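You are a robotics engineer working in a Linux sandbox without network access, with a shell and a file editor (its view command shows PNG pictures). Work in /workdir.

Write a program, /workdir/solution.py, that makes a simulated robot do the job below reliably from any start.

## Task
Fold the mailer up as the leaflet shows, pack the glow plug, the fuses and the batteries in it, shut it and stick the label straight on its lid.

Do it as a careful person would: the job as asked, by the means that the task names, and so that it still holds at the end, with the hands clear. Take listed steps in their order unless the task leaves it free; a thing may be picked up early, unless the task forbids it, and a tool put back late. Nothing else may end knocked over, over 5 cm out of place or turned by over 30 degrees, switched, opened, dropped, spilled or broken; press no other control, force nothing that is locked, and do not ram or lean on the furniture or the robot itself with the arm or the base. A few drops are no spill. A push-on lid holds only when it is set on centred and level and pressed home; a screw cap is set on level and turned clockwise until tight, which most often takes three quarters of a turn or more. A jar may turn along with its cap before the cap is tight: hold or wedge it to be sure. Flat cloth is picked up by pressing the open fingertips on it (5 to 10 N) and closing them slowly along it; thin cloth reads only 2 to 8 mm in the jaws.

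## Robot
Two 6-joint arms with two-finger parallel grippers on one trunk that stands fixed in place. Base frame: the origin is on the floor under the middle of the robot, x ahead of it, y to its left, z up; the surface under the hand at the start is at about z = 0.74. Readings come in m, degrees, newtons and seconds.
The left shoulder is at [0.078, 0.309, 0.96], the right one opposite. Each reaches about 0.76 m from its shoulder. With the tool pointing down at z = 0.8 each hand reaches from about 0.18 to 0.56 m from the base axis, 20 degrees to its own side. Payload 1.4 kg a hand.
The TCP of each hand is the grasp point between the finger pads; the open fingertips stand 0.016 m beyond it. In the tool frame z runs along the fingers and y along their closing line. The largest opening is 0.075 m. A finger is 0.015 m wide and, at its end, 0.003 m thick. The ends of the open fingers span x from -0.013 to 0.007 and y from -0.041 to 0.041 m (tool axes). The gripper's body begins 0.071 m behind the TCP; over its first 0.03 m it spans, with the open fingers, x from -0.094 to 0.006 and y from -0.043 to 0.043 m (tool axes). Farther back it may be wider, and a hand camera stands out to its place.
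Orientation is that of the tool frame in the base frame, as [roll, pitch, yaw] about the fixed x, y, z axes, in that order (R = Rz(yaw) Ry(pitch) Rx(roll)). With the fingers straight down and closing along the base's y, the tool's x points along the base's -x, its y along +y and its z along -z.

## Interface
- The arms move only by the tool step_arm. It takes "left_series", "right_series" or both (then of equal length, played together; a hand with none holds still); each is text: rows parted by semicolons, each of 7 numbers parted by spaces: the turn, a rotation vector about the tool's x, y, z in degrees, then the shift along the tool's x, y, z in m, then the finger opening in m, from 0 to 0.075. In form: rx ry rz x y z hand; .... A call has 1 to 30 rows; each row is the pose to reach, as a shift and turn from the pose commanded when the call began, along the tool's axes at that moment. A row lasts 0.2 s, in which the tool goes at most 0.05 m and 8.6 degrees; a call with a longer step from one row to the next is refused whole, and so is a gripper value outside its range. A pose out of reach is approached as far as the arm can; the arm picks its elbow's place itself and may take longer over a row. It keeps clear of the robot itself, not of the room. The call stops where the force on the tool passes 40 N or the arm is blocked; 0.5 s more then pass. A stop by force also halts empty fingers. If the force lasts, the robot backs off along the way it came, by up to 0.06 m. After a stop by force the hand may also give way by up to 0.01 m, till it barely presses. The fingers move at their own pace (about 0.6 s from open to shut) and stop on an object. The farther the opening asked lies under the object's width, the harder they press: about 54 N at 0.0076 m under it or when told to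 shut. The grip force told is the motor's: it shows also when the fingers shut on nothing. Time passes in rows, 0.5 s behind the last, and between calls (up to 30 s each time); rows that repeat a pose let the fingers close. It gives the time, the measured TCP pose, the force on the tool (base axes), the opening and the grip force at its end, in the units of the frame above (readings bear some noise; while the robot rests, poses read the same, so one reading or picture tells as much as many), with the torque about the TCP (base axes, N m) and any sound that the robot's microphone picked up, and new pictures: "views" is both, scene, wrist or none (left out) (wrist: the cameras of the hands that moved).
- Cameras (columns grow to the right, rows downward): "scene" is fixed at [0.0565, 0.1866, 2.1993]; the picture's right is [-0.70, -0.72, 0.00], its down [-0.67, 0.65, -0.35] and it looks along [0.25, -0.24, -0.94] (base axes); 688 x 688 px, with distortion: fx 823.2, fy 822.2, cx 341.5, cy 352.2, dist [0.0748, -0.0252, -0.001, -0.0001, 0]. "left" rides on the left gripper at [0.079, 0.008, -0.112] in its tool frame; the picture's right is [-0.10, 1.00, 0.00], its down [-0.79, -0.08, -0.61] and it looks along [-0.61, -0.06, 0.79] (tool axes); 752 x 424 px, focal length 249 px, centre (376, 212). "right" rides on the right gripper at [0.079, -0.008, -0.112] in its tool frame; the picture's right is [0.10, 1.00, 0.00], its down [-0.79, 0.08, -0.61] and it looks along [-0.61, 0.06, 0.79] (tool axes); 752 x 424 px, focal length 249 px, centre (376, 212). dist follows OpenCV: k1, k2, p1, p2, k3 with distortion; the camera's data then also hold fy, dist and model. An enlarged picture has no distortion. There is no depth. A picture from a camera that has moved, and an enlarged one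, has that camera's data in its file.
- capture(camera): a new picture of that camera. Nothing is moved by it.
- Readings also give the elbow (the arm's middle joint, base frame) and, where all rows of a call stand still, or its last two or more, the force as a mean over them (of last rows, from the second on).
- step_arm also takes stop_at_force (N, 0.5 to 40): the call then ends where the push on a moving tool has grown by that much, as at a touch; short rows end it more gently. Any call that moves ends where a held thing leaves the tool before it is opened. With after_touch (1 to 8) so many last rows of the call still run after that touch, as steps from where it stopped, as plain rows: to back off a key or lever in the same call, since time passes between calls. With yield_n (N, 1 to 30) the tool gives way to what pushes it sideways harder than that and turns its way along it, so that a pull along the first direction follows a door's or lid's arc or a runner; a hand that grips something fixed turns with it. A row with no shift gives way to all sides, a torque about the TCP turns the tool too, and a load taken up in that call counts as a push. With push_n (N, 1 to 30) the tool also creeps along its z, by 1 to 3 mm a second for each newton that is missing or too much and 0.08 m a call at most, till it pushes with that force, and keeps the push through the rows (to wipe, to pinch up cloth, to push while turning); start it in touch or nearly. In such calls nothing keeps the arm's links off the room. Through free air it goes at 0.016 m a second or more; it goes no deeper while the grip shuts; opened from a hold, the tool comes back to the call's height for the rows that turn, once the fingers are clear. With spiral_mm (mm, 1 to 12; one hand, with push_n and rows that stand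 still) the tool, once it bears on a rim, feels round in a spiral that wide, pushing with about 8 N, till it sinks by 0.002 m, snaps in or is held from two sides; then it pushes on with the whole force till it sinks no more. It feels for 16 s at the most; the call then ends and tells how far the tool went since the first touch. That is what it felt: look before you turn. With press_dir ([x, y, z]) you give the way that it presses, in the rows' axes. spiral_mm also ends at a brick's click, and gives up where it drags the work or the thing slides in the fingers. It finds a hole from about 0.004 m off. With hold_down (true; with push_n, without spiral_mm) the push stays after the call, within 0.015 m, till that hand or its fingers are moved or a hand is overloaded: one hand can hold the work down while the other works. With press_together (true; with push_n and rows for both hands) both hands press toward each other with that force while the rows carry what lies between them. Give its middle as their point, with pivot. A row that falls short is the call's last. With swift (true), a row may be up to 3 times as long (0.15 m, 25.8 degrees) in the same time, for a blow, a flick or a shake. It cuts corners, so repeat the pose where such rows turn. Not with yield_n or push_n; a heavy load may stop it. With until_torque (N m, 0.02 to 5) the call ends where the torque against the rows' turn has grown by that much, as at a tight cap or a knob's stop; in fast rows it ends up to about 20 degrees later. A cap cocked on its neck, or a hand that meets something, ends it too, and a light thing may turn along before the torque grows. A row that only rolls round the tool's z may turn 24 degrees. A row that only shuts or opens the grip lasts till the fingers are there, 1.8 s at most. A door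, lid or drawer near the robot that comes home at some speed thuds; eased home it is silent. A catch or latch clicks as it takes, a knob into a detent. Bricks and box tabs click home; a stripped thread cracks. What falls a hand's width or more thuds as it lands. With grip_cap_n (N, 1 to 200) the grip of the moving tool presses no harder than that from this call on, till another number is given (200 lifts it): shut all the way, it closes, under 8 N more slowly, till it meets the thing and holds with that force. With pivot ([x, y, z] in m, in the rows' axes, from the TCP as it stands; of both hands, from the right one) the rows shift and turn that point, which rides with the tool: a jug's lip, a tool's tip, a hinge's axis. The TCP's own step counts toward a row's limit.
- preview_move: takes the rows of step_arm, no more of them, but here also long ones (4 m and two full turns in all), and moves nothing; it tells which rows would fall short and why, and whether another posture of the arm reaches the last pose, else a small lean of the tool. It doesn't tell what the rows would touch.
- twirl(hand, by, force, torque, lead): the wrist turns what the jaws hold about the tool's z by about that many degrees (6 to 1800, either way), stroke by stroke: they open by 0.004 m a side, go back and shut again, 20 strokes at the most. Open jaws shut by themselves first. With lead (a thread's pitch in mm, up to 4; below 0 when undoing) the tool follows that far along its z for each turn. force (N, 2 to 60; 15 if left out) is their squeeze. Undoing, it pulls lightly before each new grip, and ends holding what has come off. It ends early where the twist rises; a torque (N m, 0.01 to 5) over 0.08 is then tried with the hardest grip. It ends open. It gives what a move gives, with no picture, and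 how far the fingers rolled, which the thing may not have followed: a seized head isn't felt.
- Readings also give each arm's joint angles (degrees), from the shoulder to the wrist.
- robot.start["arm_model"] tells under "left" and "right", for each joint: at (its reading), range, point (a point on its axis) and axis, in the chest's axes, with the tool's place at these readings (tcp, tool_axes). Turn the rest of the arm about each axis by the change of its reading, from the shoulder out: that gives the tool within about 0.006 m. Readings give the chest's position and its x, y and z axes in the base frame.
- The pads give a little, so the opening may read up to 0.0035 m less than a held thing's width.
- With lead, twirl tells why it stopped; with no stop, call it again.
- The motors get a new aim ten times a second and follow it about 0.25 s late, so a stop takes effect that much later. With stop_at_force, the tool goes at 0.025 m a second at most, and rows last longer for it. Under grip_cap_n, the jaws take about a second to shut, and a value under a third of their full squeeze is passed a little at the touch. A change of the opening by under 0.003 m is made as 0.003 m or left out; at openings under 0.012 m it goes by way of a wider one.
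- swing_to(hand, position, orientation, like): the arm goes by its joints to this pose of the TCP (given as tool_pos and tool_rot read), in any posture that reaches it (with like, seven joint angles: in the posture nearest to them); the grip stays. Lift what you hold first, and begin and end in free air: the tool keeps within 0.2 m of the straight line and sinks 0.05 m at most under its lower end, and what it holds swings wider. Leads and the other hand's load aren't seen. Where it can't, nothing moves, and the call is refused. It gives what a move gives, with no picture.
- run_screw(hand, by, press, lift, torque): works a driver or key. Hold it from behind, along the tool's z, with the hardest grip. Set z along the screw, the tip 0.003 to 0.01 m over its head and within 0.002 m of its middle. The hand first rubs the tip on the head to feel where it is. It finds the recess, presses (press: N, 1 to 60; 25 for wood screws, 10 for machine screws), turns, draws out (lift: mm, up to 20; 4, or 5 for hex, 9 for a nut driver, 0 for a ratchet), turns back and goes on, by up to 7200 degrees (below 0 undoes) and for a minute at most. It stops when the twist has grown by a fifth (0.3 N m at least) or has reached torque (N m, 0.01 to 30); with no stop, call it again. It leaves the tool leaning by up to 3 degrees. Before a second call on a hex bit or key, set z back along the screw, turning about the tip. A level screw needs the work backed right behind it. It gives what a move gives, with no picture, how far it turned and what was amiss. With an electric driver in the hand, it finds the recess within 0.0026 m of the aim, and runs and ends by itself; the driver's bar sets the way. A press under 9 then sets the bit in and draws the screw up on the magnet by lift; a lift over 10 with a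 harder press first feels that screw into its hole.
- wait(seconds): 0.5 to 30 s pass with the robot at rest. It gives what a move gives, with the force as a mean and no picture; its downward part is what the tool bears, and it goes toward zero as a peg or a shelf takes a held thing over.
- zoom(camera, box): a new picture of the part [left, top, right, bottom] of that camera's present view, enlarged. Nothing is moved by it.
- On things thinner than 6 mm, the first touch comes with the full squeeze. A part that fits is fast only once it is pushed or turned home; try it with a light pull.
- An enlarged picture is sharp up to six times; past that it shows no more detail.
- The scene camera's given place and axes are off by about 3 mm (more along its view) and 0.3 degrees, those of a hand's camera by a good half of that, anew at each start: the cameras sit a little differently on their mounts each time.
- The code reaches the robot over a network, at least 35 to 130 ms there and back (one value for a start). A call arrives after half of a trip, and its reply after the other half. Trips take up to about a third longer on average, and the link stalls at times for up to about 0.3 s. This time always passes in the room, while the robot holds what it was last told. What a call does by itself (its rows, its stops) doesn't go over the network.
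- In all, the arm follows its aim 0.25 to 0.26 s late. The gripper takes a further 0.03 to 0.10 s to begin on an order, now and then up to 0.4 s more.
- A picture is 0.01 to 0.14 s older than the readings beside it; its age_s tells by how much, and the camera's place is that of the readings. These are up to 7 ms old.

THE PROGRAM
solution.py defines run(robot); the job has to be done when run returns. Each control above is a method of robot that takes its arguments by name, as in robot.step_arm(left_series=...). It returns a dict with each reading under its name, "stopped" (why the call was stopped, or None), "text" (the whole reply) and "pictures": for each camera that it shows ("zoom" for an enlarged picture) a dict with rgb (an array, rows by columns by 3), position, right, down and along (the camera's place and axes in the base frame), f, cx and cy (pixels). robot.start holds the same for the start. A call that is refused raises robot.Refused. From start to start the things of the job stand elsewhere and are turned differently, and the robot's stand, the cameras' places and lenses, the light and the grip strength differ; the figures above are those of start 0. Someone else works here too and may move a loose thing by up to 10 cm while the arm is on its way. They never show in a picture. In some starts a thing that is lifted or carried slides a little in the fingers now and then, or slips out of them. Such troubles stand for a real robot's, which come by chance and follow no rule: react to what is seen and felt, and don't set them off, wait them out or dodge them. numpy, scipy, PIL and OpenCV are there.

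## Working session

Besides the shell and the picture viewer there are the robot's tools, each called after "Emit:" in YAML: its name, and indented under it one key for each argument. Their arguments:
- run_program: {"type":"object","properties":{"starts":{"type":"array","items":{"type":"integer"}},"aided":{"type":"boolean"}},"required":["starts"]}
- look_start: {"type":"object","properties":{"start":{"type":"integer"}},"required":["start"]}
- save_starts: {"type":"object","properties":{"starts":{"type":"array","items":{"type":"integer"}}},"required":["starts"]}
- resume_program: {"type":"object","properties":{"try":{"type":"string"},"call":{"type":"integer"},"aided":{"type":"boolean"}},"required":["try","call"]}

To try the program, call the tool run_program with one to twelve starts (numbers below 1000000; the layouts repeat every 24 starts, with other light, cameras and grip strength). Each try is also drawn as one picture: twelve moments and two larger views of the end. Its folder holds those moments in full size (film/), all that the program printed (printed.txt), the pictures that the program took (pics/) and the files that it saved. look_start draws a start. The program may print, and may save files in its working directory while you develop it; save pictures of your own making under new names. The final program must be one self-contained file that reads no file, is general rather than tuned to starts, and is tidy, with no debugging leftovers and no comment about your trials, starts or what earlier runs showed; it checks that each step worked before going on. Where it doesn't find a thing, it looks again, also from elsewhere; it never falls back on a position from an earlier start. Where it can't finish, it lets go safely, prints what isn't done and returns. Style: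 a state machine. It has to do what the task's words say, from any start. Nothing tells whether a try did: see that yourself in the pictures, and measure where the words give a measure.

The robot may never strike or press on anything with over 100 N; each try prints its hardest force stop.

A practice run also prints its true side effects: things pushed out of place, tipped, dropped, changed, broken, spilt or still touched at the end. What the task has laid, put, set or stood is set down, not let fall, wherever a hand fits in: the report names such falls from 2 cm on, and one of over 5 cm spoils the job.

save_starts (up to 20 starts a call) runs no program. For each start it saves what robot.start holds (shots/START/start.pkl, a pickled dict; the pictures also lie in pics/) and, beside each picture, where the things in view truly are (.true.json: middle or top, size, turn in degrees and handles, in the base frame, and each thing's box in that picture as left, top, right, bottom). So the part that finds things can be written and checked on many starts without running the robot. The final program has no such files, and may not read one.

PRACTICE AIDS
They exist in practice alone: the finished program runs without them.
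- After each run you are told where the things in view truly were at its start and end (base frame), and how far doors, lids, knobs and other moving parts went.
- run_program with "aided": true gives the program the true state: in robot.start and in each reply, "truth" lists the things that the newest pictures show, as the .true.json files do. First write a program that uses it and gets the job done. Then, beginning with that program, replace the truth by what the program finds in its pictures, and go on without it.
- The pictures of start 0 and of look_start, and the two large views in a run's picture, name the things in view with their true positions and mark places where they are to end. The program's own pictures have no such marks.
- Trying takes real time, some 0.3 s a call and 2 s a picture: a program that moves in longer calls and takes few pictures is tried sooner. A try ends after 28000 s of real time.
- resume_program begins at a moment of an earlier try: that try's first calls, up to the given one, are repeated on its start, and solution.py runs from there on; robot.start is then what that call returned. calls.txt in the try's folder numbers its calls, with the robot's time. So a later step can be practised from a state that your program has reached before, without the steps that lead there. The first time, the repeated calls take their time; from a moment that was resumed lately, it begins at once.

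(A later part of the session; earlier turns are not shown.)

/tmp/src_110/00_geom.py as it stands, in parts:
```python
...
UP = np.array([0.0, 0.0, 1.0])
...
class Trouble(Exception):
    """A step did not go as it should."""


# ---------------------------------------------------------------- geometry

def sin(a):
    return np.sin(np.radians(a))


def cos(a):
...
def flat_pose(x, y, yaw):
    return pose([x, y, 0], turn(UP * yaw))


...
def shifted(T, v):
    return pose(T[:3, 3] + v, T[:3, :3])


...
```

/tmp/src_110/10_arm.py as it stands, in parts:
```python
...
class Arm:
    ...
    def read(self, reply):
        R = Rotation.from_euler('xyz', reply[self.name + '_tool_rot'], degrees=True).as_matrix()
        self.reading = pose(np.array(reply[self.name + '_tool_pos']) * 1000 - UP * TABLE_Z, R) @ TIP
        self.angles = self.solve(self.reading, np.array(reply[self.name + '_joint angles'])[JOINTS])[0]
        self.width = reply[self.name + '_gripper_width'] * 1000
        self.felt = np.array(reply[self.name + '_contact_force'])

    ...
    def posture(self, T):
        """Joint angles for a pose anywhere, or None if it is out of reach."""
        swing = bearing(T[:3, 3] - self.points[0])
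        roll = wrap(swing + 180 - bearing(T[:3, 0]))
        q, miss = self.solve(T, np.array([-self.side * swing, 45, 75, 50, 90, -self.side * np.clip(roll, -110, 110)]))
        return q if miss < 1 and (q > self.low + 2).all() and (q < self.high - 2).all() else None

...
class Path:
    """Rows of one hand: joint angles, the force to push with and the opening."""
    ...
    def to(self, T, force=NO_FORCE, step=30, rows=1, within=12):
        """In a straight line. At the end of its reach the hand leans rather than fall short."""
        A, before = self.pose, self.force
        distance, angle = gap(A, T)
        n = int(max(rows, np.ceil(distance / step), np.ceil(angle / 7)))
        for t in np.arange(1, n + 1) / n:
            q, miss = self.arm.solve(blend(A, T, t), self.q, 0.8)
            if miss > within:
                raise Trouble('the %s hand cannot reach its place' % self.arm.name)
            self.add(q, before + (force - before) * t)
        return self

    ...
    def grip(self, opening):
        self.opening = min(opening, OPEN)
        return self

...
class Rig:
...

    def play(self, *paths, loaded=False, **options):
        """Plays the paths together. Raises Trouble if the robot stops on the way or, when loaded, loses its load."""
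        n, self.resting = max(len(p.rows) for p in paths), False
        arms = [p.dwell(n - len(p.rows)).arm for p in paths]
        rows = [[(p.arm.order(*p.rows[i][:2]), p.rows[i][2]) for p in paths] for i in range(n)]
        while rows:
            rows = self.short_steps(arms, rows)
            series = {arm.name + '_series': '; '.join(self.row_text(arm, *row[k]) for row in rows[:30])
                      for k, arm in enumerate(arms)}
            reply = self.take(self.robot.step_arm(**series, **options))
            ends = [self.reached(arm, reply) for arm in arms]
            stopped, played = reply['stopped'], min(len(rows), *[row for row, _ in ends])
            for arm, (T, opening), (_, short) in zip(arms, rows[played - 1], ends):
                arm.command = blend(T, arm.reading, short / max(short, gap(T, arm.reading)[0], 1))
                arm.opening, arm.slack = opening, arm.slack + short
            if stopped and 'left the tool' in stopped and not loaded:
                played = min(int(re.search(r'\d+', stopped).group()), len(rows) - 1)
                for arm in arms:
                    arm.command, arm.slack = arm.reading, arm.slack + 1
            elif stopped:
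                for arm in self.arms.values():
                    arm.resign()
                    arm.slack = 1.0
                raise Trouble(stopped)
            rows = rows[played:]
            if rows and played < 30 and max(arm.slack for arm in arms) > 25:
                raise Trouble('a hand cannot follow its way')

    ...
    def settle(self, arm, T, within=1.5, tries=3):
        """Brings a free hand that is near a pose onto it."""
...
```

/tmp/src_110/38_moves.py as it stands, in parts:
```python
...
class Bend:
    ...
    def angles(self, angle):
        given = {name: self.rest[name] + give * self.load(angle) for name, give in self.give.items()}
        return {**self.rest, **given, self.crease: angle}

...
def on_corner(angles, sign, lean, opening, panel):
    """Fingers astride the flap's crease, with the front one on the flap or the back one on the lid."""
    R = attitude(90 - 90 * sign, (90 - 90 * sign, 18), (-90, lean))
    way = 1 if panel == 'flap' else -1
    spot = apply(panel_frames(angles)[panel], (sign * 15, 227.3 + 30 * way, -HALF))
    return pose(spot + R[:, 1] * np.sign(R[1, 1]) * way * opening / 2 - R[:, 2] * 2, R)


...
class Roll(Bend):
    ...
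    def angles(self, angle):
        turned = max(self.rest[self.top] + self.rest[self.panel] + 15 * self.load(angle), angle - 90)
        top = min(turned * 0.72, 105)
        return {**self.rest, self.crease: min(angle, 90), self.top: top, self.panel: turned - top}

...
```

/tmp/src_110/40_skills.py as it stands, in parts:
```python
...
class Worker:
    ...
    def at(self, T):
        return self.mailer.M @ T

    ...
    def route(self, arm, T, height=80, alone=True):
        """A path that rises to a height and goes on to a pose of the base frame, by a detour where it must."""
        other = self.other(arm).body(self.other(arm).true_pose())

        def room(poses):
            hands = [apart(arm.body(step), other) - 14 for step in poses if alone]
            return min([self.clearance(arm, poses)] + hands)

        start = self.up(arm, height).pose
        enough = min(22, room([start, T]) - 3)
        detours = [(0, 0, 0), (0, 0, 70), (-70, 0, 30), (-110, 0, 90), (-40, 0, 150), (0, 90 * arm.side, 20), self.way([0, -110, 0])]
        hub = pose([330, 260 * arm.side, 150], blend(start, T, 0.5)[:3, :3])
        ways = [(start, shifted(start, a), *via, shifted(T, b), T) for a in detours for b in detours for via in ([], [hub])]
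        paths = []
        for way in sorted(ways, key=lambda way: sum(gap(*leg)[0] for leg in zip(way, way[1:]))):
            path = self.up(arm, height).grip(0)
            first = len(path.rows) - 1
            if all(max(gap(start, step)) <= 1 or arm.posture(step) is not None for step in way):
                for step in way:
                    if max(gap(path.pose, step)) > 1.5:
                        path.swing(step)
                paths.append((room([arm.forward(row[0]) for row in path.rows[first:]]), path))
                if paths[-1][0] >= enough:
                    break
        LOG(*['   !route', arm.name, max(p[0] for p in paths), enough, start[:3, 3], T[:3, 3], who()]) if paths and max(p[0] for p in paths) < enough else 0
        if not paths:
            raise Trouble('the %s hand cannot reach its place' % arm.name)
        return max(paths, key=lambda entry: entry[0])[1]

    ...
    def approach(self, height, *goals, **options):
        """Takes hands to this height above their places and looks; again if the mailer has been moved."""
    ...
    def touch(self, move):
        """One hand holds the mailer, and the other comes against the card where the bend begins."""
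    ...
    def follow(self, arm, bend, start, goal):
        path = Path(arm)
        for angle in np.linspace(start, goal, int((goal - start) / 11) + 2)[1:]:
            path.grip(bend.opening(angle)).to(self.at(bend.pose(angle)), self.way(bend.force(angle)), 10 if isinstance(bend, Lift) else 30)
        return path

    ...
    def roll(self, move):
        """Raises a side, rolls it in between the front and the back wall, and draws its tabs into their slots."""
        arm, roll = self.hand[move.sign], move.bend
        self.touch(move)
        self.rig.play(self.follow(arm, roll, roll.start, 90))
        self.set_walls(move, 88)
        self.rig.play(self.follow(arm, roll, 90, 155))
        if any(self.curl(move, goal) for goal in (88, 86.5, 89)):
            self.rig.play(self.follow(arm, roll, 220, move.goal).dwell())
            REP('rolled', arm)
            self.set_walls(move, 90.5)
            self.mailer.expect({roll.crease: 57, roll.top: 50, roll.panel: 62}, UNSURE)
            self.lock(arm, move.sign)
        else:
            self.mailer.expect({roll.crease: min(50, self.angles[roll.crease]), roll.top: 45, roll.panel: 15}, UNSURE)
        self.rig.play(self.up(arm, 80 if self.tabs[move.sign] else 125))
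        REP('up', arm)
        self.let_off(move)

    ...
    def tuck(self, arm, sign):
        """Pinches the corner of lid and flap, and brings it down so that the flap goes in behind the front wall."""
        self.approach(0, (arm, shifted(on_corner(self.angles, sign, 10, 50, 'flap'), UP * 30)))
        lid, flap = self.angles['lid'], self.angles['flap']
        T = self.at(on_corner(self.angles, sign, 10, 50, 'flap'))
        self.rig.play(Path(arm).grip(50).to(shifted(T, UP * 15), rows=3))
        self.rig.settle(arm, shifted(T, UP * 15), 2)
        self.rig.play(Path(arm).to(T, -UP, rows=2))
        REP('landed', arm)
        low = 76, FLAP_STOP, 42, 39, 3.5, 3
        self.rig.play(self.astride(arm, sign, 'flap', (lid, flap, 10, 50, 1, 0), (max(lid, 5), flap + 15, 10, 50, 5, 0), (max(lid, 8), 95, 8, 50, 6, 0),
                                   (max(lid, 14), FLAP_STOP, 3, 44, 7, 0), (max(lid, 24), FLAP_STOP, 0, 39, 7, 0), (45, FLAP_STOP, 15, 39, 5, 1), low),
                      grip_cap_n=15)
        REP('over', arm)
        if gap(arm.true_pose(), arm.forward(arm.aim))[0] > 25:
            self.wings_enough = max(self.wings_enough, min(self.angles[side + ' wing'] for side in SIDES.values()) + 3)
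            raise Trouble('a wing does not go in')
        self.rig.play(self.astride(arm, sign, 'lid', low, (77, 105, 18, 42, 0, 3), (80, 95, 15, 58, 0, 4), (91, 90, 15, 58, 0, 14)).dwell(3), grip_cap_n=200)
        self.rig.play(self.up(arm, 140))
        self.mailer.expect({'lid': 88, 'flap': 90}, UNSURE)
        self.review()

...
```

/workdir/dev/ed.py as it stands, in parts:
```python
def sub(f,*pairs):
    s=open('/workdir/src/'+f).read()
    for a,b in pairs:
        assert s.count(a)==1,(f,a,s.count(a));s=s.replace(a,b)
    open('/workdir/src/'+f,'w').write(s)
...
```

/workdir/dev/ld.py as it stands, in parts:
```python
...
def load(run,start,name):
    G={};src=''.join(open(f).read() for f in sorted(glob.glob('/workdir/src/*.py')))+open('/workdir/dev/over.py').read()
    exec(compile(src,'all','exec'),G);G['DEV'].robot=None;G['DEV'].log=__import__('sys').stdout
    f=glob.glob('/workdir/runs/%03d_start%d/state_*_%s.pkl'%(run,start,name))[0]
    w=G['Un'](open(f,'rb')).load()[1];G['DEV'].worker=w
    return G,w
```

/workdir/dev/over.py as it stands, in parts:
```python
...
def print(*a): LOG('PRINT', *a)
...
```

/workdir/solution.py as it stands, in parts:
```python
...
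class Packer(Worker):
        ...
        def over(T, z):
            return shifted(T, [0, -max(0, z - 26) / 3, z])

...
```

```bash
cd /workdir; cat src/38_moves.py
```

```text
# ---------------------------------------------------------------- where fingers meet the card

CARD = 2 * HALF
WALL = 61       # the height of a double wall
LID = 60.5      # the height of the shut lid
ELASTIC = 16    # a crease bent by less than this springs back all the way
WALLS = ('front', 'back')
SIDES = {1: 'right', -1: 'left'}
KEPT = 0.55     # the share of a deep bend that stays
MIDDLE = pose([0, 40, 0])       # the flat mailer turns in the least room about this point
LIFTED = 10     # from this angle on, fingers get under a panel's edge
UPRIGHT = 64    # an ear that stays at this angle is folded


def on_edge(panel, angles, x, R, overlap):
    """Shut fingers that bear on a panel's free edge from outside and reach past it by the overlap."""
    F, away = panel_frames(angles)[panel], AWAY[panel]
    edge = away * (OUTLINE[panel] @ away[:2]).max() + abs(np.cross(away, UP)) * x
    along, normal = F[:3, :3] @ away, F[:3, 2]
    inward = -R[:, 1] * np.sign(R[:, 1] @ away)
    face = unit(np.cross(np.cross(away, UP), inward))
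    face = unit(face * -np.sign(face @ R[:, 2]) + 0.17 * inward)
    tip = apply(F, edge - UP * HALF) - overlap * (face if face @ normal > 0 else along)
    return pose(tip - 3 * inward, R)


def on_face(panel, angles, spot, R):
    """Shut fingers that bear on a panel's outer face, with their tips behind a spot on it."""
    F = panel_frames(angles)[panel]
    points = SHUT_FINGERS @ R.T @ F[:3, :3] + [*spot, 0]
    depth = points[outside(OUTLINE[panel], points) < 0, 2].max() + HALF
    return pose(apply(F, [*spot, -depth]), R)


class Bend:
    """The way of a hand that bends a crease.

    place(angles) gives the hand's pose. panel is the one that it pushes: across, and inward to its crease.
    give tells how far other creases yield meanwhile.
    """

    def __init__(self, angles, crease, panel, place, push, inward=0.0, give=None):
        self.rest, self.crease, self.panel, self.place = dict(angles), crease, panel, place
        self.push, self.inward, self.give = push, inward, give or {}
        self.start = angles[crease]
        self.shift, self.outward, self.easing = np.zeros(3), 0.0, (45, 75)
        self.marks = (60, 100, 125)     # the angles at which the hand checks that it keeps its way

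    def load(self, angle):
        return np.clip((angle - self.start) / ELASTIC, 0, 1)

    def angles(self, angle):
        given = {name: self.rest[name] + give * self.load(angle) for name, give in self.give.items()}
        return {**self.rest, **given, self.crease: angle}

    def pose(self, angle):
        return shifted(self.place(self.angles(angle)), self.shift)

    def opening(self, angle):
        return 0

    def directions(self, angle):
        """Along the pushed panel, away from its crease, and across it."""
        F = panel_frames(self.angles(angle))[self.panel]
        return F[:3, :3] @ AWAY[self.panel], F[:3, 2]

    def aside(self, angle):
        """The level direction in which the fingers come off the card."""
        along, across = self.directions(angle)
        upright_crease = self.panel.endswith(('ear', 'wing'))
        return heading(bearing(-across)) if upright_crease else AWAY[self.panel]

    def force(self, angle):
        along, across = self.directions(angle)
        return across * self.push * self.load(angle) + along * (self.outward - np.interp(angle, self.easing, [self.inward, 0]))

    def left_at(self, angle):
        """The angle that the crease keeps after it was bent to this one."""
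        return max(self.start, KEPT * angle - np.interp(angle, [20, 130], [8, 0]))

    def outcome(self, angle):
        """The angles that all creases concerned keep."""
        given = {name: self.rest[name] + max(0, give - ELASTIC) for name, give in self.give.items()}
        return {**given, self.crease: self.left_at(angle)}


def room_under(panel, angles, R):
    """How far fingers can reach past a panel's edge before they meet the table."""
    return max(0, on_edge(panel, angles, 0, R, 0)[2, 3] - standing(R, 0, 0)[2, 3])


def edge_bend(angles, crease, panel, x, R, overlap, push, inward, give=None):
    """A bend by a free edge, with as much of the overlap as there is room for."""
    overlap = min(overlap, room_under(panel, angles, R) / -R[2, 2])
    return Bend(angles, crease, panel, lambda bent: on_edge(panel, bent, x, R, overlap), push, inward, give)


class Prise(Bend):
    """Lifts a flat panel with one hand: one finger bears on the card behind the crease, and the other grips the edge."""

    def __init__(self, angles, panel, x, camera):
        super().__init__(angles, panel, panel, None, 0)
        away = AWAY[panel]
        edge = away * (OUTLINE[panel] @ away[:2]).max() + [x, 0, HALF]
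        self.first, self.width = pose(edge + away * (5 - OPEN / 2), attitude(camera, (bearing(away), 2.2))), OPEN

    def pose(self, angle):
        away = AWAY[self.panel]
        pivot = self.first[:3, 3] - away * (self.width / 2 + 1.5) + UP * HALF
        R = turn(np.cross(away, UP) * (angle - self.start) / 1.1)
        return pose(pivot - R @ pivot, R) @ self.first

    def opening(self, angle):
        return OPEN


class Lift(Bend):
    """Lifts a flat side: the pad of an open finger bears on its edge from outside, and rises."""

    def __init__(self, angles, side):
        super().__init__(angles, side + ' outer', side + ' inner', None, 2.5, 9.5, {side + ' top': 30, side + ' inner': 16})
        self.easing, self.sign = (2, 25), AWAY[self.panel][0]

    def pose(self, angle):
        T = on_edge(self.panel, self.angles(angle), 0, leaning(off_the_lid(self.rest), 7, self.sign), 0)
        return shifted(T, self.shift - T[:3, 1] * np.sign(T[0, 1]) * self.sign * (3 + self.opening(angle) / 2))

    def opening(self, angle):
        return 44


def leaning(forward, outward, sign):
    """With the lid away from the robot: a hand that leans back from the lid, and out to the side of that sign."""
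    return attitude(-90, (-90, forward), (90 - 90 * sign, outward))


def off_the_lid(angles):
    """How far a hand over a side has to lean back to keep clear of the lid."""
    return np.interp(angles['back'], [58, 90], [0, 27])


def ear_bend(angles, ear):
    sign = AWAY[ear][0]

    def place(bent):
        angle = bent[ear]
        if 'front' in ear:
            R = leaning(np.interp(angle, [0, 150], [5, 25]), np.interp(angle, [0, 150], [20, 10]), sign)
            return on_face(ear, bent, (sign * 122, -84), R)
        R = leaning(np.interp(angle, [15, 85, 150], [0, 38, 45]), np.interp(angle, [70, 150], [45, 12]), sign)
        return on_face(ear, bent, (sign * 119, 80), R)

    return Bend(angles, ear, ear, place, 1.8, 0.8)


def wing_bend(angles, wing):
    sign = AWAY[wing][0]

    def place(bent):
        angle = bent[wing]
        bent['lid'] += np.interp(angle, [40, 110, 150], [2, 0, -13]) * min(1, (angle - angles[wing]) / ELASTIC)
        return on_face(wing, bent, (sign * 118, 174), leaning(np.interp(angle, [15, 85, 155], [0, 35, 48]), 50, sign))

    bend = Bend(angles, wing, wing, place, 1.8, 0.8)
    bend.marks = (45, 75, 100, 125)
    return bend


def on_base(sign):
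    return standing(leaning(32, 12, sign), sign * 35, -2, CARD)


def over_wall(sign):
    """Fingertips on the base, from a hand that reaches over a double wall."""
    return standing(leaning(27, 15, sign), sign * 28, -6, CARD)


def on_wall(sign):
    return standing(leaning(28, 35, sign), sign * 89, -12, WALL)


def on_front(angles, camera, x, lean):
    """Fingers astride the front wall."""
    R = attitude(camera, (camera, lean), (-90, np.clip(90 - angles['front'], 0, 24)))
    return pose(apply(panel_frames(angles)['front'], [x * cos(camera), -88, 0]), R)


def on_corner(angles, sign, lean, opening, panel):
    """Fingers astride the flap's crease, with the front one on the flap or the back one on the lid."""
    R = attitude(90 - 90 * sign, (90 - 90 * sign, 18), (-90, lean))
    way = 1 if panel == 'flap' else -1
    spot = apply(panel_frames(angles)[panel], (sign * 15, 227.3 + 30 * way, -HALF))
    return pose(spot + R[:, 1] * np.sign(R[1, 1]) * way * opening / 2 - R[:, 2] * 2, R)


def on_flap(angles, sign):
    """Fingers that take the flap by its faces."""
    R = attitude(90 - 90 * sign, (90 - 90 * sign, 20), (-90, angles['back'] + angles['lid'] + angles['flap'] - 90))
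    return pose(apply(panel_frames(angles)['flap'], (sign * 25, 236, 0)), R)


def between(stages, step=12):
    """Rows of numbers that lead from each stage to the next, without the first."""
    stages = np.array(stages, float)
    return [a + t * (b - a) for a, b in zip(stages, stages[1:])
            for t in np.linspace(0, 1, int(abs(b - a).max() / step) + 2)[1:]]


def ear_spots(angles, sign, reach=35):
    """Spots on the slanting top edges of the front and the back ear at one side, this far from their creases."""
    frames, side = panel_frames(angles), SIDES[sign]
    x, y = sign * (90 + reach), np.interp(reach, [28, 52.5], [111, 97])
    return np.array([apply(frames[side + ' front ear'], (x, -y, 0)), apply(frames[side + ' back ear'], (x, y, 0))])


def on_ears(angles, sign, reach=35):
    """Open fingers that lie across these spots: their pose and opening."""
    front, back = ear_spots(angles, sign, reach)
    R = attitude(90 + 90 * sign, (90 - 90 * sign, 50))
    return pose((front + back) / 2 + R @ [14, 0, 8], R), back[1] - front[1] - 9


def double_wall(sign):
    """The angles of a side that is rolled in."""
    return {SIDES[sign] + part: angle for part, angle in ((' outer', 90), (' top', 88), (' inner', 92), (' front ear', 90), (' back ear', 90))}


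class Roll(Bend):
    """Raises a side wall and rolls its inner wall down: first with one finger, then between the two.

    Its angle is the outer wall's up to 90, and goes on with the turn of the inner wall.
    """

    def __init__(self, angles, side):
        super().__init__(angles, side + ' outer', side + ' inner', None, 1.7, 1.0)
        self.top, self.sign = side + ' top', AWAY[self.panel][0]
        turned = angles[self.top] + angles[self.panel]
        self.begun = 105 + turned if turned > 65 else 0      # the angle to which an earlier roll has left it

    def angles(self, angle):
        turned = max(self.rest[self.top] + self.rest[self.panel] + 15 * self.load(angle), angle - 90)
        top = min(turned * 0.72, 105)
        return {**self.rest, self.crease: min(angle, 90), self.top: top, self.panel: turned - top}

    def grasp(self, angle):
        """The hand's pose and opening."""
        if angle < self.begun:
            T, opening = self.grasp(self.begun)
            frames = [panel_frames(self.angles(stage))[self.crease] for stage in (angle, self.begun)]
            return frames[0] @ inv(frames[1]) @ T, opening
        lean = np.interp(angle, [90, 180, 240], [30, 13, -7])
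        R = leaning(31, lean, self.sign)
        outward = R[:, 1] * np.sign(R[0, 1]) * self.sign
        upper = on_edge(self.panel, self.angles(angle), 0, R, np.interp(angle, [220, 250], [36, 10]))
        upper = shifted(upper, -outward * np.interp(angle, [150, 225], [0, 3]))
        wall = 93.2 + HALF + np.interp(angle, [135, 190, 245], [30, 16, 4])
        opening = 72 if angle < 135 else np.clip((wall - self.sign * upper[0, 3]) / cos(lean), 14, 72)
        return shifted(upper, outward * opening / 2), opening

    def pose(self, angle):
        return self.grasp(angle)[0]

    def opening(self, angle):
        return self.grasp(angle)[1]

    def force(self, angle):
        along, across = self.directions(angle)
        wall = -AWAY[self.panel] * np.interp(angle, [200, 270], [0, 2])
        push = np.interp(angle, [60, 120, 160, 220, 240], [self.push, 3, 5.5, 5.5, 1]) * self.load(angle)
        return across * push + along * np.interp(angle, [45, 90, 220, 240], [-1, 0, 0, 2]) + wall

    def outcome(self, angle):
        return double_wall(self.sign)


def has_handle(angles):
    """Whether the mailer can be taken by its front wall."""
    return angles['front'] > 45 > angles['lid']


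def flat_spots(angles):
    """Where fingertips can bear on the mailer to drag it."""
    if angles['lid'] > 45:
        return [(0, 0, LID)]
    spots = [('base', 0, 0), ('lid', 0, 168), ('flap', 0, 248), ('back', 0, 85)]
    for sign, side in SIDES.items():
        spots += [(panel, sign * x, y) for panel, x, y in (
            ('base', 60, 0), (side + ' inner', 188, 0), (side + ' outer', 122, 0), ('front', 45, -84),
            (side + ' front ear', 112, -84), (side + ' back ear', 112, 84), (side + ' wing', 100, 180))]
    frames = panel_frames(angles)
    return [(x, y, CARD) for panel, x, y in spots if apply(frames[panel], (x, y, 0))[2] < 9]


# ---------------------------------------------------------------- the order of the folds

class Move:
    """A bend up to a goal, by the right hand (sign 1) or the left one (-1), and where the other hand holds the mailer.

    keys are poses that the hands pass, each with its hand's sign.
    """

    def __init__(self, sign, bend, goal, held=None, holding='press'):
        self.sign, self.bend, self.goal, self.held, self.holding = sign, bend, goal, held, holding
        self.name = 'bending the %s to %d degrees' % (bend.crease, goal)
        poses = [bend.pose(angle) for angle in np.linspace(bend.start, goal, 4)]
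        self.beside = shifted(poses[0], bend.aside(bend.start) * (9 if isinstance(bend, Lift) else 12))
        self.above = shifted(self.beside, -poses[0][:3, 2] * 55)
        self.keys = [(sign, T) for T in poses + [shifted(self.beside, bend.aside(bend.start) * bend.opening(bend.start) / 2), raised(self.above, 85)]]
        self.keys += [] if held is None else [(-sign, held), (-sign, raised(held, 85))]


def raised(T, height):
    return shifted(T, UP * max(0, height - T[2, 3]))


def wall_move(angles, side, enough):
    """The next move that stands the back wall up, and the front wall to this angle, with the lid to the left (side 1) or the right (-1)."""
    x, camera = -35 * side, 90 + 90 * side
    if any(angles[name] > 40 for name in PANELS if name.endswith('ear')):
        return None
    if angles['back'] < 30 and angles['flap'] < LIFTED:
        return Move(-side, Prise(angles, 'flap', x, camera), 42)
    if angles['front'] < LIFTED:
        return Move(-side, Prise(angles, 'front', x, camera), 42)
    if angles['back'] < 60 and angles['front'] < 45:
        bend = edge_bend(angles, 'back', 'flap', 1.5 * x, attitude(camera, (90, 35)), 22, 1.3, 0.7, {'lid': 12, 'flap': 4})
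        return Move(-side, bend, 131, standing(attitude(camera, (-90, 50)), 0, -35, CARD))
    if angles['front'] < enough:
        lean, y = (35, 35) if angles['back'] < 30 else (10, 13)
        bend = edge_bend(angles, 'front', 'front', x, attitude(camera, (-90, 45)), 16, 5.5, 2)
        bend.marks = (60, 85, 97, 108, 118, 128)
        return Move(side, bend, 139, standing(attitude(camera, (90, lean)), x, y, CARD))
    return None


def rolled(angles, sign):
    """Whether a side is a double wall. Only then does its outer wall stay upright."""
    outer, top, inner = (angles[SIDES[sign] + part] for part in (' outer', ' top', ' inner'))
    return outer > 80 and top + inner > 90


def holding_down(angles, sign):
    return over_wall(sign) if rolled(angles, sign) else on_base(sign)


def ear_move(angles):
    """The next move that folds an ear in, with the lid away from the robot."""
    for sign, side in SIDES.items():
        for ear in (side + ' back ear', side + ' front ear'):
            if angles[ear] < UPRIGHT and angles[side + ' outer'] < 25:
                return Move(sign, ear_bend(angles, ear), 150, holding_down(angles, -sign))
    return None


def side_move(angles):
    """The next move that lifts both sides off the table, raises one and rolls it into a double wall."""
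    rooms = {sign: room_under(side + ' inner', angles, leaning(0, 0, sign)) for sign, side in SIDES.items() if not rolled(angles, sign)}
    for sign in sorted(rooms, key=lambda sign: rooms[sign] >= 4):
        side, room, held = SIDES[sign], rooms[sign], holding_down(angles, -sign)
        outer, top, inner = (side + part for part in (' outer', ' top', ' inner'))
        if room < 4:
            return Move(sign, Lift(angles, side), 17, held)
        if room < 68 and angles[outer] < 45:
            R = leaning(off_the_lid(angles), 25, sign)
            return Move(sign, edge_bend(angles, outer, inner, 0, R, min(room - 2, 14), 1.7, 2, {top: 12, inner: 16}), 70, held)
        if rolled(angles, -sign):
            return Move(sign, Roll(angles, side), 250, on_front(angles, 90 + 90 * sign, 40, 42), 'pinch')
        return Move(sign, Roll(angles, side), 250, on_ears(angles, -sign)[0], 'clamp')
    return None


def wing_move(angles, enough):
    """The next move that folds a wing of the lid to this angle, while the other hand pinches the front wall."""
    for sign, side in SIDES.items():
        if angles[side + ' wing'] < enough:
            return Move(sign, wing_bend(angles, side + ' wing'), 168, on_front(angles, 90 + 90 * sign, 40, 25), 'pinch')
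    return None


def rehearse(angles, next_move):
    """All moves that follow from these angles, and the angles in the end."""
    moves = []
    while move := next_move(angles):
        moves.append(move)
        angles = {**angles, **move.bend.outcome(move.goal)}
    return moves, angles
```

```bash
cd /workdir; cat dev/ld.py; ls runs/110_start113/*.pkl | tail -8; cat > /tmp/t1.py <<'E'
import sys,builtins
sys.path.insert(0,'dev')
from ld import load
G,w=load(110,113,'take_stock703')
globals().update(G); print=builtins.print
print({k:round(v) for k,v in w.angles.items()})
arm=w.right
arm.low[2]=10
for x in (405,420,435,445):
  for y in (-25,-10,10):
    M=flat_pose(x,y,-90)
    out=[]
    for lean,up in ((10,30),(20,30),(25,30),(15,15),(20,15),(10,0),(12,0),(15,0)):
        q=arm.posture(M@shifted(on_corner(w.angles,1,lean,50,'flap'),UP*up))
        out.append(-1 if q is None else round(q[2]))
    lid,flap=w.angles['lid'],w.angles['flap']
    st=[]
    for l,f,lean,op in ((lid,flap,10,50),(max(lid,5),flap+15,10,50),(max(lid,8),95,8,50),(max(lid,14),116,3,44),(max(lid,24),116,0,39),(45,116,15,39)):
        q=arm.posture(M@on_corner({**w.angles,'lid':l,'flap':f},1,lean,op,'flap'))
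        st.append(-1 if q is None else round(q[2]))
    print(x,y,out,st)
E
python3 /tmp/t1.py
```

```text
# load(run,start,name) -> G, worker
import glob,io,pickle,numpy as np,os
def load(run,start,name):
    G={};src=''.join(open(f).read() for f in sorted(glob.glob('/workdir/src/*.py')))+open('/workdir/dev/over.py').read()
    exec(compile(src,'all','exec'),G);G['DEV'].robot=None;G['DEV'].log=__import__('sys').stdout
    f=glob.glob('/workdir/runs/%03d_start%d/state_*_%s.pkl'%(run,start,name))[0]
    w=G['Un'](open(f,'rb')).load()[1];G['DEV'].worker=w
    return G,w
runs/110_start113/state_113_8221_check_packing558.pkl
runs/110_start113/state_113_8282_take_stock565.pkl
runs/110_start113/state_113_8550_pack585.pkl
runs/110_start113/state_113_86_lay_plan9.pkl
runs/110_start113/state_113_8759_check_packing598.pkl
runs/110_start113/state_113_8821_take_stock605.pkl
runs/110_start113/state_113_9319_take_stock641.pkl
runs/110_start113/state_113_9843_take_stock678.pkl
{'front': 90, 'back': 90, 'lid': -1, 'flap': 54, 'right front ear': 90, 'right back ear': 90, 'right outer': 90, 'right top': 88, 'right inner': 92, 'right wing': 95, 'left front ear': 90, 'left back ear': 90, 'left outer': 90, 'left top': 88, 'left inner': 92, 'left wing': 101}
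405 -25 [58, 75, 83, 71, 79, 66, 70, 74] [66, 75, 77, 76, 79, 107]
405 -10 [53, 72, 80, 67, 76, 62, 66, 71] [62, 72, 74, 72, 76, 104]
405 10 [46, 67, 75, 62, 71, 57, 61, 66] [57, 67, 69, 68, 71, 100]
420 -25 [51, 71, 79, 66, 74, 60, 64, 70] [60, 70, 73, 71, 74, 104]
420 -10 [46, 67, 76, 62, 71, 56, 60, 66] [56, 66, 69, 67, 70, 101]
420 10 [37, 62, 71, 56, 66, 50, 54, 61] [50, 61, 64, 62, 65, 97]
435 -25 [42, 66, 74, 60, 70, 53, 58, 64] [53, 64, 67, 65, 68, 100]
435 -10 [35, 62, 71, 56, 66, 49, 54, 60] [49, 60, 64, 61, 65, 97]
435 10 [-1, 56, 66, 49, 61, 41, 47, 54] [41, 55, 58, 55, 59, 93]
445 -25 [34, 62, 71, 56, 66, 48, 53, 60] [48, 60, 63, 60, 64, 98]
445 -10 [22, 58, 68, 51, 62, 42, 48, 56] [42, 56, 59, 56, 60, 95]
445 10 [-1, 52, 63, 44, 57, 32, 40, 49] [32, 50, 53, 50, 54, 91]
```

```bash
cd /workdir; cat > /tmp/e1.py <<'E'
import sys; sys.path.insert(0,'dev')
from ed import sub,cut
sub('src/00_geom.py',('''    """A step did not go as it should."""
''','''    """A step did not go as it should."""


class OutOfReach(Trouble):
    """A hand cannot get to where a step needs it."""

    def __init__(self, arm):
        super().__init__('the %s hand cannot reach its place' % arm.name)
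'''))
s=open('src/10_arm.py').read()
assert s.count("raise Trouble('the %s hand cannot reach its place' % self.arm.name)")==2
open('src/10_arm.py','w').write(s.replace("raise Trouble('the %s hand cannot reach its place' % self.arm.name)","raise OutOfReach(self.arm)"))
sub('src/10_arm.py',('''    def play(self, *paths, loaded=False''','''    def heard(self):
        """The number of clicks since this was last asked."""
        clicks, self.clicks = self.clicks, 0
        return clicks

    def play(self, *paths, loaded=False'''))
sub('src/40_skills.py',("raise Trouble('the %s hand cannot reach its place' % arm.name)","raise OutOfReach(arm)"),
('''        self.approach(0, (arm, shifted(on_corner(self.angles, sign, 10, 50, 'flap'), UP * 30)))
        lid, flap = self.angles['lid'], self.angles['flap']
        T = self.at(on_corner(self.angles, sign, 10, 50, 'flap'))
        self.rig.play(Path(arm).grip(50).to(shifted(T, UP * 15), rows=3))
        self.rig.settle(arm, shifted(T, UP * 15), 2)
        self.rig.play(Path(arm).to(T, -UP, rows=2))
''','''        def over(height):
            return shifted(on_corner(self.angles, sign, 11 + height / 3, 50, 'flap'), UP * height)

        self.approach(0, (arm, over(30)))
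        lid, flap = self.angles['lid'], self.angles['flap']
        self.rig.play(Path(arm).grip(50).to(self.at(over(15)), rows=3))
        self.rig.settle(arm, self.at(over(15)), 2)
        self.rig.play(Path(arm).to(self.at(over(0)), -UP, rows=2))
'''),
("(lid, flap, 10, 50, 1, 0), (max(lid, 5)","(lid, flap, 11, 50, 1, 0), (max(lid, 5)"),
('''        arm, roll = self.hand[move.sign], move.bend
        self.touch(move)
        self.rig.play(self.follow(arm, roll, roll.start, 90))''','''        arm, roll = self.hand[move.sign], move.bend
        self.touch(move)
        self.rig.play(self.follow(arm, roll, roll.start, 90))'''),
)
E
python3 /tmp/e1.py; grep -n "click" runs/110_start111/printed.txt | head; grep -n -i "heard\|click" runs/110_start111/*.txt | head -20; grep -n "TROUBLE" -B25 -A12 runs/110_start111/log.txt | cut -c1-220 | head -120
```

```text
runs/110_start111/log.txt:238:796.4 TEXT heard: click, click
runs/110_start111/log.txt:326:1046.5 TEXT heard: click, click
196-666.7 hold l [-34.4  -8.3   4.9] aim [-35.   -2.    6.5] F [-6.4 -3.5 21.6] | fr=66 ba=59 RF=87 Rto=9 LF=92 LB=87 Lto=10 @414,171,-92 t0
197-669.5 touch right outer [-3.7 -3.3  0.9] F [ 3.5 -4.6  1.8]
198-672.0    stroke 72/70 off 2 push 1.7 out 0.0 r [101.8  -1.2 112.8] aim [105.9  -0.  111.5] F [ 3.9 -3.4  0.1] | fr=66 ba=59 RF=87 RB=78 Rou=70 Rto=24 Rin=8 LF=92 LB=87 @414,170,-92 t0
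199-675.7    dwell r [102.   -2.  113.1] aim [105.9  -0.  111.5] F [ 4.2 -5.1 -0.3] | fr=66 ba=59 RF=87 RB=78 Rou=70 Rto=24 Rin=8 LF=92 LB=87 @414,170,-92 t0
200-681.7   see44 lr ok 912/70 d0,-0,-0 Rou=38() Rto=11(13) Rin=-2(2)
201-681.7 -- roll_sides | Rou=38 @400,181,-90 @414,170,-92 t0 c471
202-690.5   see45 lr ok 677/50 d0,0,0 fl=15()
203-697.1   see46 lr ok 553/46 d2,1,0 fr=78(77)
204-697.1 clamped r42 est 78.0 82.3 l [-76.3   2.6  56.5] aim [-74.1  -0.7  59.2] F [-0.4  1.6 16.8] w 31.1 | fr=77 ba=81 LF=93 LB=88 Lto=10 @414,170,-92 t0
205-703.1   see47 lr ok 610/39 d-0,-0,-0
206-708.6   see48 lr ok 543/46 d1,-0,0 ba=83(82) Rin=-2(2) LB=89(90)
207-708.6 clamped r35 est 80.2 83.0 l [-78.2  -0.9  57.8] aim [-75.7  -0.8  62.2] F [-0.6  0.3 18.5] w 48.1 | fr=82 ba=82 LF=94 LB=90 Lto=10 @415,170,-92 t0
208-714.6 touch right outer [-3.4 -1.2  2.4] F [ 2.6 -2.3  1. ]
209-716.5    set_walls roll 1.3 change -11.9
210-718.0    !card -1 row 2 r:right inner 6
211-721.0   see49 lr ok 452/37 d-0,1,0 Rto=49(75) Rin=50(10)
212-721.0 at155 est 89.5 88.5 r [97.6 -1.1 58.2] aim [97.3  0.2 60.9] F [ 5.7 -2.3  3.1] w 49.6 l [-77.6   0.4  53.3] aim [-75.6   1.3  58. ] F [ 0.2  0.4 16.5] w 34.4 | RF=90 RB=90 Rou=90 Rto=75 Rin=10 LF=96 LB=91 @415,
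213-725.5 curled r [85.1  1.2 43.7] aim [87.  -0.  46.8] F [ 1.7 -1.8  2.6] w 34.8 | RF=90 RB=90 Rou=90 Rto=100 Rin=33 LF=96 LB=91 Lto=10 @415,170,-92 t0
214-725.5    !card -0 row 2 r:right inner 4
215-727.0 rolled r [83.   1.9 34.8] aim [84.  0. 16.] F [ 2.3 -1.8  8.4] w 30.0 | RF=90 RB=90 Rou=90 Rto=99 Rin=48 LF=96 LB=91 Lto=10 @415,170,-92 t0
216-727.0    set_walls roll -0.7 change -2.6
217-732.0 squeezed r [87.6  3.3 35.6] aim [83.1  2.3 20. ] F [ 8.4 -5.8  4.6] w 14.1 | RF=90 RB=90 Rou=90 Rto=76 Rin=92 LF=96 LB=92 Lto=10 @416,171,-92 t0
218-736.6 squeezed r [89.3  5.2 33.2] aim [83.1  2.3 20. ] F [ 8.2 -6.3  4.2] w 10.0 | RF=90 RB=90 Rou=90 Rto=69 Rin=108 LF=96 LB=93 Lto=10 @416,171,-91 t0
219-739.3 regripped 6 r [90.2  8.4 35.8] aim [89.3  5.2 33.2] F [ 1.8 -0.9 -0.6] w 13.3 | RF=90 RB=90 Rou=90 Rto=72 Rin=100 LF=97 LB=93 Lto=10 @416,171,-91 t0
220-741.6 STOPPED stopped in row 6 (right hand): the force on the tool passed its limit at 40 N (the readings are from after the stop); the commanded pose is now the measured one
221:741.6 TROUBLE roll_sides stopped in row 6 (right hand): the force on the tool passed its limit at 40 N (the readings are from after the stop); the commanded pose is now the measured one
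222-741.6 -- roll_sides > recover | fr=90 ba=90 RB=91(90) Rou=57(90) Rto=50(70) Rin=62(106) @402,182,-90 @416,171,-91 t0 c504
223-741.6    !card -1 row 0 r:right inner 9
224-756.5 RESYNC left 1.0 [ 0.  -0.1 -1.2]
225-758.5 RESYNC right 1.0 [ 0. -3.  2.]
226-760.4   see50 lr ok 915/115 d5,-2,-1 fr=84() ba=84() fl=18() Rto=50(79) Rwi=2(0)
227-760.4   spot glow plug scene None
228-760.4   spot fuses scene None
229-760.4   spot batteries scene (array([583.9, 393.4,   8. ]), 38)
230-760.4   spot glow plug left (array([334.1, 541.2,   9.3]), 66)
231-760.4   spot fuses left (array([465. , 503. ,   6.6]), -23)
232-760.4 -- recover | fr=84 ba=84 Rto=50(79) @407,180,-91 @416,171,-93 t0 c520
233-777.2   see51 lr ok 551/53 d0,0,-0 li=-4(-0) RF=90(90) Rou=90(90) Rto=48(79) Rin=47(100) LB=87(87) Lou=2(0) Lin=-3()
--
269-873.0 squeezed r [85.  -4.1 24.5] aim [88.1 -5.2 20. ] F [ 4.8 -2.5  0.6] w 9.2 | fr=89 RF=90 RB=90 Rou=90 Rto=89 Rin=91 LF=92 LB=87 @425,175,-88 t1
270-875.9 regripped 6 r [84.9 -5.1 25.4] aim [85.  -4.1 24.5] F [-3.   2.8  0.3] w 9.2 | fr=89 RF=90 RB=90 Rou=90 Rto=88 Rin=92 LF=92 LB=87 @425,174,-88 t0
271-877.8 slid r [86.9 -9.3  5.6] aim [85.  -4.1 22.5] F [-1.3  0.6 19. ] w 9.2 | fr=89 RF=90 RB=90 Rou=90 Rto=90 Rin=91 LF=92 LB=87 @423,172,-88 t0
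272-877.8    !card -1 row 1 r:right outer 2
273-882.7 squeezed r [84.5 -3.8 24.3] aim [88.1 -5.2 20. ] F [ 4.6 -3.1  0.9] w 8.9 | fr=89 RF=90 RB=90 Rou=90 Rto=88 Rin=92 LF=92 LB=87 @427,175,-88 t1
274-886.1 regripped 10 r [81.6 -2.9 27.9] aim [84.5 -3.8 24.3] F [ 0.7 -1.2 -0.4] w 9.2 | fr=89 RF=90 RB=90 Rou=90 Rto=88 Rin=92 LF=92 LB=87 @427,177,-88 t0
275-888.0 slid r [84.1 -7.4  5.4] aim [84.5 -3.8 22.3] F [-2.3  1.2 18.9] w 9.2 | fr=89 RF=90 RB=90 Rou=90 Rto=90 Rin=91 LF=92 LB=87 @425,176,-88 t0
276-888.0    !card -1 row 1 r:right top 2
277-892.9 squeezed r [85.3 -4.  24.5] aim [88.1 -5.2 20. ] F [ 4.9 -2.9  1.7] w 8.9 | fr=89 RF=90 RB=90 Rou=90 Rto=88 Rin=92 LF=91 LB=87 @427,175,-88 t1
278-896.1 regripped 5 r [85.2 -4.6 25.3] aim [85.3 -4.  24.5] F [-4.   3.9 -0.2] w 9.2 | fr=89 RF=90 RB=90 Rou=90 Rto=88 Rin=92 LF=91 LB=87 @427,174,-88 t0
279-898.0 slid r [87.4 -8.5  5.4] aim [85.3 -4.  22.5] F [-2.1  0.8 19. ] w 9.2 | fr=89 RF=90 RB=90 Rou=90 Rto=89 Rin=91 LF=91 LB=87 @426,173,-88 t0
280-898.0    !card -1 row 0 r:right inner 2
281-903.0 squeezed r [85.8 -4.  24.4] aim [88.1 -5.2 20. ] F [ 4.6 -3.7  2.5] w 8.9 | fr=89 RF=90 RB=90 Rou=90 Rto=88 Rin=93 LF=91 LB=87 @427,174,-88 t1
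282-905.8 regripped 8 r [86.4 -5.3 23.8] aim [85.8 -4.  24.4] F [-3.8  3.3 -0.7] w 9.2 | fr=89 RF=90 RB=90 Rou=90 Rto=88 Rin=93 LF=91 LB=87 @427,172,-88 t0
283-907.7 slid r [ 87.7 -10.5   5.2] aim [85.8 -4.  22.4] F [-0.2  1.4 18.7] w 9.2 | fr=89 RF=90 RB=90 Rou=90 Rto=89 Rin=92 LF=91 LB=86 @426,172,-88 t0
284-907.7    !card -1 row 0 r:right top 2
285-909.4    !card 0 row 0 r:right outer 4
286-914.9   see62 lr ok 465/57 d2,5,1 Rto=89(88) Rin=99(91)
287-914.9 -- seat_tabs | Rin=99(91) @417,184,-87 @426,175,-88 t0 c620
288-918.1   see63 lr ok 462/26 d-0,0,0 RF=93(90) Rin=101(91)
289-922.5 hold r [ 87.9 -29.8  64.7] aim [ 88.5 -26.   64.8] F [-0.8 -0.6 20.2] | fr=89 RF=90 RB=90 Rou=90 Rto=90 Rin=90 LF=91 LB=86 @426,175,-88 t0
290-926.7   see64 lr ok 446/28 d-0,0,-0 Rin=101(90)
291-926.7 -- seat_tabs | Rin=101(90) @417,184,-87 @426,175,-88 t0 c632
292-926.7    !card 0 row 2 r:flap 3
293-930.1   see65 lr ok 344/43 d3,0,1 ba=85() RF=94(90) Rin=101(90)
294:933.5 TROUBLE seat_tabs the right hand did not come down on the card
295-933.5 -- seat_tabs > recover | Rin=101(90) @419,184,-86 @437,155,-80 t0 c638
296-947.5   see66 lr ok 952/54 d8,-22,7 ba=89() fl=18() RF=95(90) Rto=85(90) Lto=13(10)
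297-947.5   spot glow plug scene None
298-947.5   spot fuses scene None
299-947.5   spot batteries scene (array([584. , 393.4,   7.9]), 38)
300-947.5   spot glow plug left (array([334.8, 539.9,   8.9]), 66)
301-947.5   spot fuses left (array([465.3, 501.6,   6.1]), -23)
302-947.5 -- recover | ba=89 @428,162,-79 @440,152,-82 t0 c650
303-960.0   see67 lr ok 755/39 d2,0,-0 RF=96(90) Rto=80(90) Rin=103(90)
304-964.4 hold r [89.  -4.3 64.7] aim [88.5  0.  64.8] F [ 1.4 -2.2 17.3] | fr=89 ba=89 fl=15 RF=90 Rou=90 Rto=90 Rin=90 LF=91 @440,152,-82 t0
305-968.8   see68 lr ok 758/29 d0,0,0 RF=96(90) Rto=76(90) Rin=106(90)
306-968.8 -- seat_tabs | RF=90(90) Rto=88(90) Rin=92(90) @430,163,-80 @440,153,-82 t0 c662Traceback (most recent call last):
  File "/tmp/e1.py", line 3, in <module>
    sub('src/00_geom.py',('''    """A step did not go as it should."""
    ~~~^^^^^^^^^^^^^^^^^^^^^^^^^^^^^^^^^^^^^^^^^^^^^^^^^^^^^^^^^^^^^^^
    ''','''    """A step did not go as it should."""
    ^^^^^^^^^^^^^^^^^^^^^^^^^^^^^^^^^^^^^^^^^^^^^^^^
    ...<6 lines>...
            super().__init__('the %s hand cannot reach its place' % arm.name)
            ^^^^^^^^^^^^^^^^^^^^^^^^^^^^^^^^^^^^^^^^^^^^^^^^^^^^^^^^^^^^^^^^^
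    '''))
    ^^^^^
  File "/workdir/dev/ed.py", line 2, in sub
    s=open('/workdir/src/'+f).read()
      ~~~~^^^^^^^^^^^^^^^^^^^
FileNotFoundError: [Errno 2] No such file or directory: '/workdir/src/src/00_geom.py'
```

```bash
cd /workdir; sed -i "s#'src/00_geom.py'#'00_geom.py'#; s#sub('src/#sub('#" /tmp/e1.py; python3 /tmp/e1.py; ls runs/110_start111 | head -30; ls runs/110_start111/pics | awk 'NR>=100 && NR<=135' | tr '\n' ' '; sed -n 485,506p runs/110_start111/calls.txt | cut -c1-150; grep -n "def SNAP" -A12 dev/over.py
```

```text
calls.txt
film
film.png
fit
log.txt
obs
pics
printed.txt
solution.py
state_111_10560_take_stock721.pkl
state_111_10837_take_stock737.pkl
state_111_11105_pack754.pkl
state_111_11326_check_packing769.pkl
state_111_1137_take_stock88.pkl
state_111_11518_check_packing787.pkl
state_111_11540_take_stock793.pkl
state_111_11723_pack808.pkl
state_111_11888_pack820.pkl
state_111_12129_check_packing838.pkl
state_111_12192_take_stock845.pkl
state_111_12472_pack863.pkl
state_111_12723_check_packing878.pkl
state_111_12785_take_stock885.pkl
state_111_13306_take_stock923.pkl
state_111_13803_take_stock958.pkl
state_111_14158_take_stock980.pkl
state_111_14483_take_stock1001.pkl
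state_111_1480_take_stock114.pkl
state_111_14835_take_stock1023.pkl
state_111_15112_take_stock1044.pkl
1090_right.png 1105_zoom.json 1105_zoom.png 110_left.json 110_left.png 1110_left.json 1110_left.png 1111_right.json 1111_right.png 111_right.json 111_right.png 1120_left.json 1120_left.png 1121_right.json 1121_right.png 1122_left.json 1122_left.png 1123_zoom.json 1123_zoom.png 1126_left.json 1126_left.png 1127_right.json 1127_right.png 1128_zoom.json 1128_zoom.png 133_left.json 133_left.png 134_right.json 134_right.png 135_zoom.json 135_zoom.png 140_left.json 140_left.png 141_right.json 141_right.png 163_left.json 485 708.6 s wait
486 708.7 s capture
487 708.8 s capture
488 714.6 s step_arm
489 716.5 s step_arm
490 718.0 s step_arm
491 719.9 s step_arm
492 721.0 s wait
493 721.1 s capture
494 721.3 s capture
495 725.5 s step_arm
496 727.0 s step_arm
497 729.0 s step_arm
498 732.0 s step_arm
499 733.5 s step_arm
500 736.6 s step_arm
501 737.8 s step_arm
502 739.3 s step_arm
503 741.6 s step_arm
504 741.7 s zoom
505 744.7 s step_arm
506 745.7 s step_arm
73:def SNAP(r=170, p=None):
74-    w = DEV.worker
75-    if not DEV.pics: return
76-    pic = DEV.scene; p = w.mailer.M[:3, 3] + UP * 40 if p is None else p
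77-    u = pic.pixels(p, pic.pose); r = r * pic.focal[0] / np.linalg.norm(p - pic.pose[:3, 3])
78-    w.rig.robot.zoom(camera='scene', box=[int(max(0, u[0] - r)), int(max(0, u[1] - r)), int(min(688, u[0] + r)), int(min(688, u[1] + r))])
79-_observe = Tracker.observe
80-def observe(self, *pictures):
81-    if not getattr(DEV, 'dry', 0):
82-        os.makedirs('obs', exist_ok=True); b = io.BytesIO()
83-        Pk(b).dump((self, [({k: getattr(p, k) for k in ('camera', 'focal', 'centre', 'distortion', 'pose')}, cv2.imencode('.png', p.rgb)[1]) for p in pictures], DEV.live))
84-        open('obs/%03d.pkl' % (DEV.k + 1), 'wb').write(b.getvalue())
85-    before = self.x[24:27].copy(); A = dict(self.angles); t0 = time.time(); ok = _observe(self, *pictures); f = self.last_fit; DEV.k += 1
```

```bash
cd /workdir; python3 - <<'E'
import cv2,numpy as np
a=cv2.imread('runs/110_start111/pics/504_zoom.png'); b=cv2.imread('runs/110_start111/pics/494_right.png'); c=cv2.imread('runs/110_start111/pics/493_left.png')
a=cv2.resize(a,(600,600)); b=cv2.resize(b,(532,300)); c=cv2.resize(c,(532,300))
cv2.imwrite('dev/a.png',np.hstack([a,np.vstack([b,c])]))
E
```

```text
[ WARN:0@0.010] global loadsave.cpp:275 findDecoder imread_('runs/110_start111/pics/504_zoom.png'): can't open/read file: check file path/integrity
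[ WARN:0@0.010] global loadsave.cpp:275 findDecoder imread_('runs/110_start111/pics/494_right.png'): can't open/read file: check file path/integrity
[ WARN:0@0.010] global loadsave.cpp:275 findDecoder imread_('runs/110_start111/pics/493_left.png'): can't open/read file: check file path/integrity
Traceback (most recent call last):
  File "<stdin>", line 3, in <module>
cv2.error: OpenCV(4.12.0) /io/opencv/modules/imgproc/src/resize.cpp:4208: error: (-215:Assertion failed) !ssize.empty() in function 'resize'
```

View /workdir/dev/a.png

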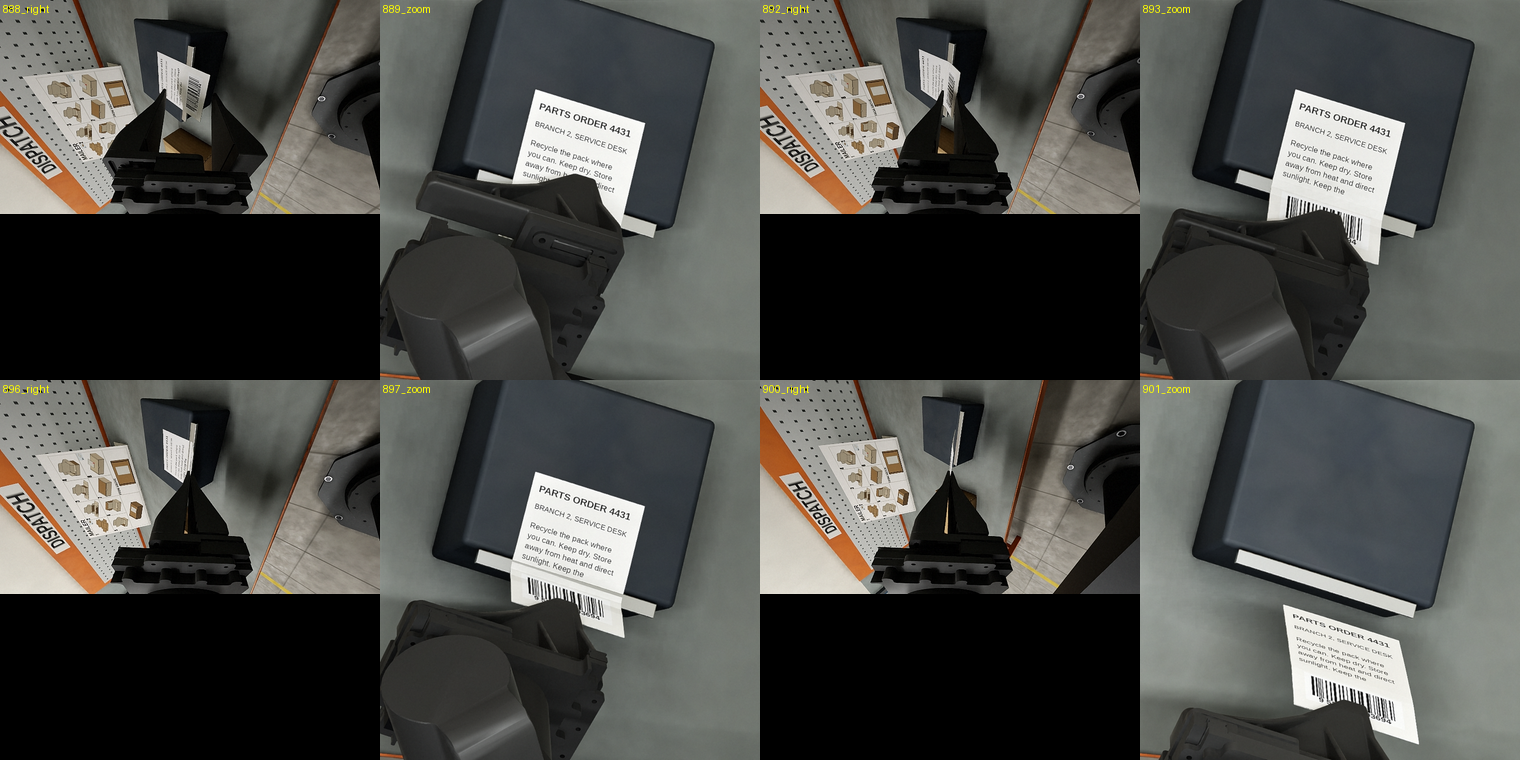

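```bash
cd /workdir; ls runs/110_start111/pics | grep png | grep -E "^(4[89]|50|51)[0-9]_" | tr '\n' ' '
```

```text
480_right.png 481_zoom.png 485_left.png 486_right.png 495_left.png 496_right.png 500_left.png 501_right.png 502_zoom.png 506_left.png 507_right.png 517_left.png 518_right.png 519_zoom.png 
```

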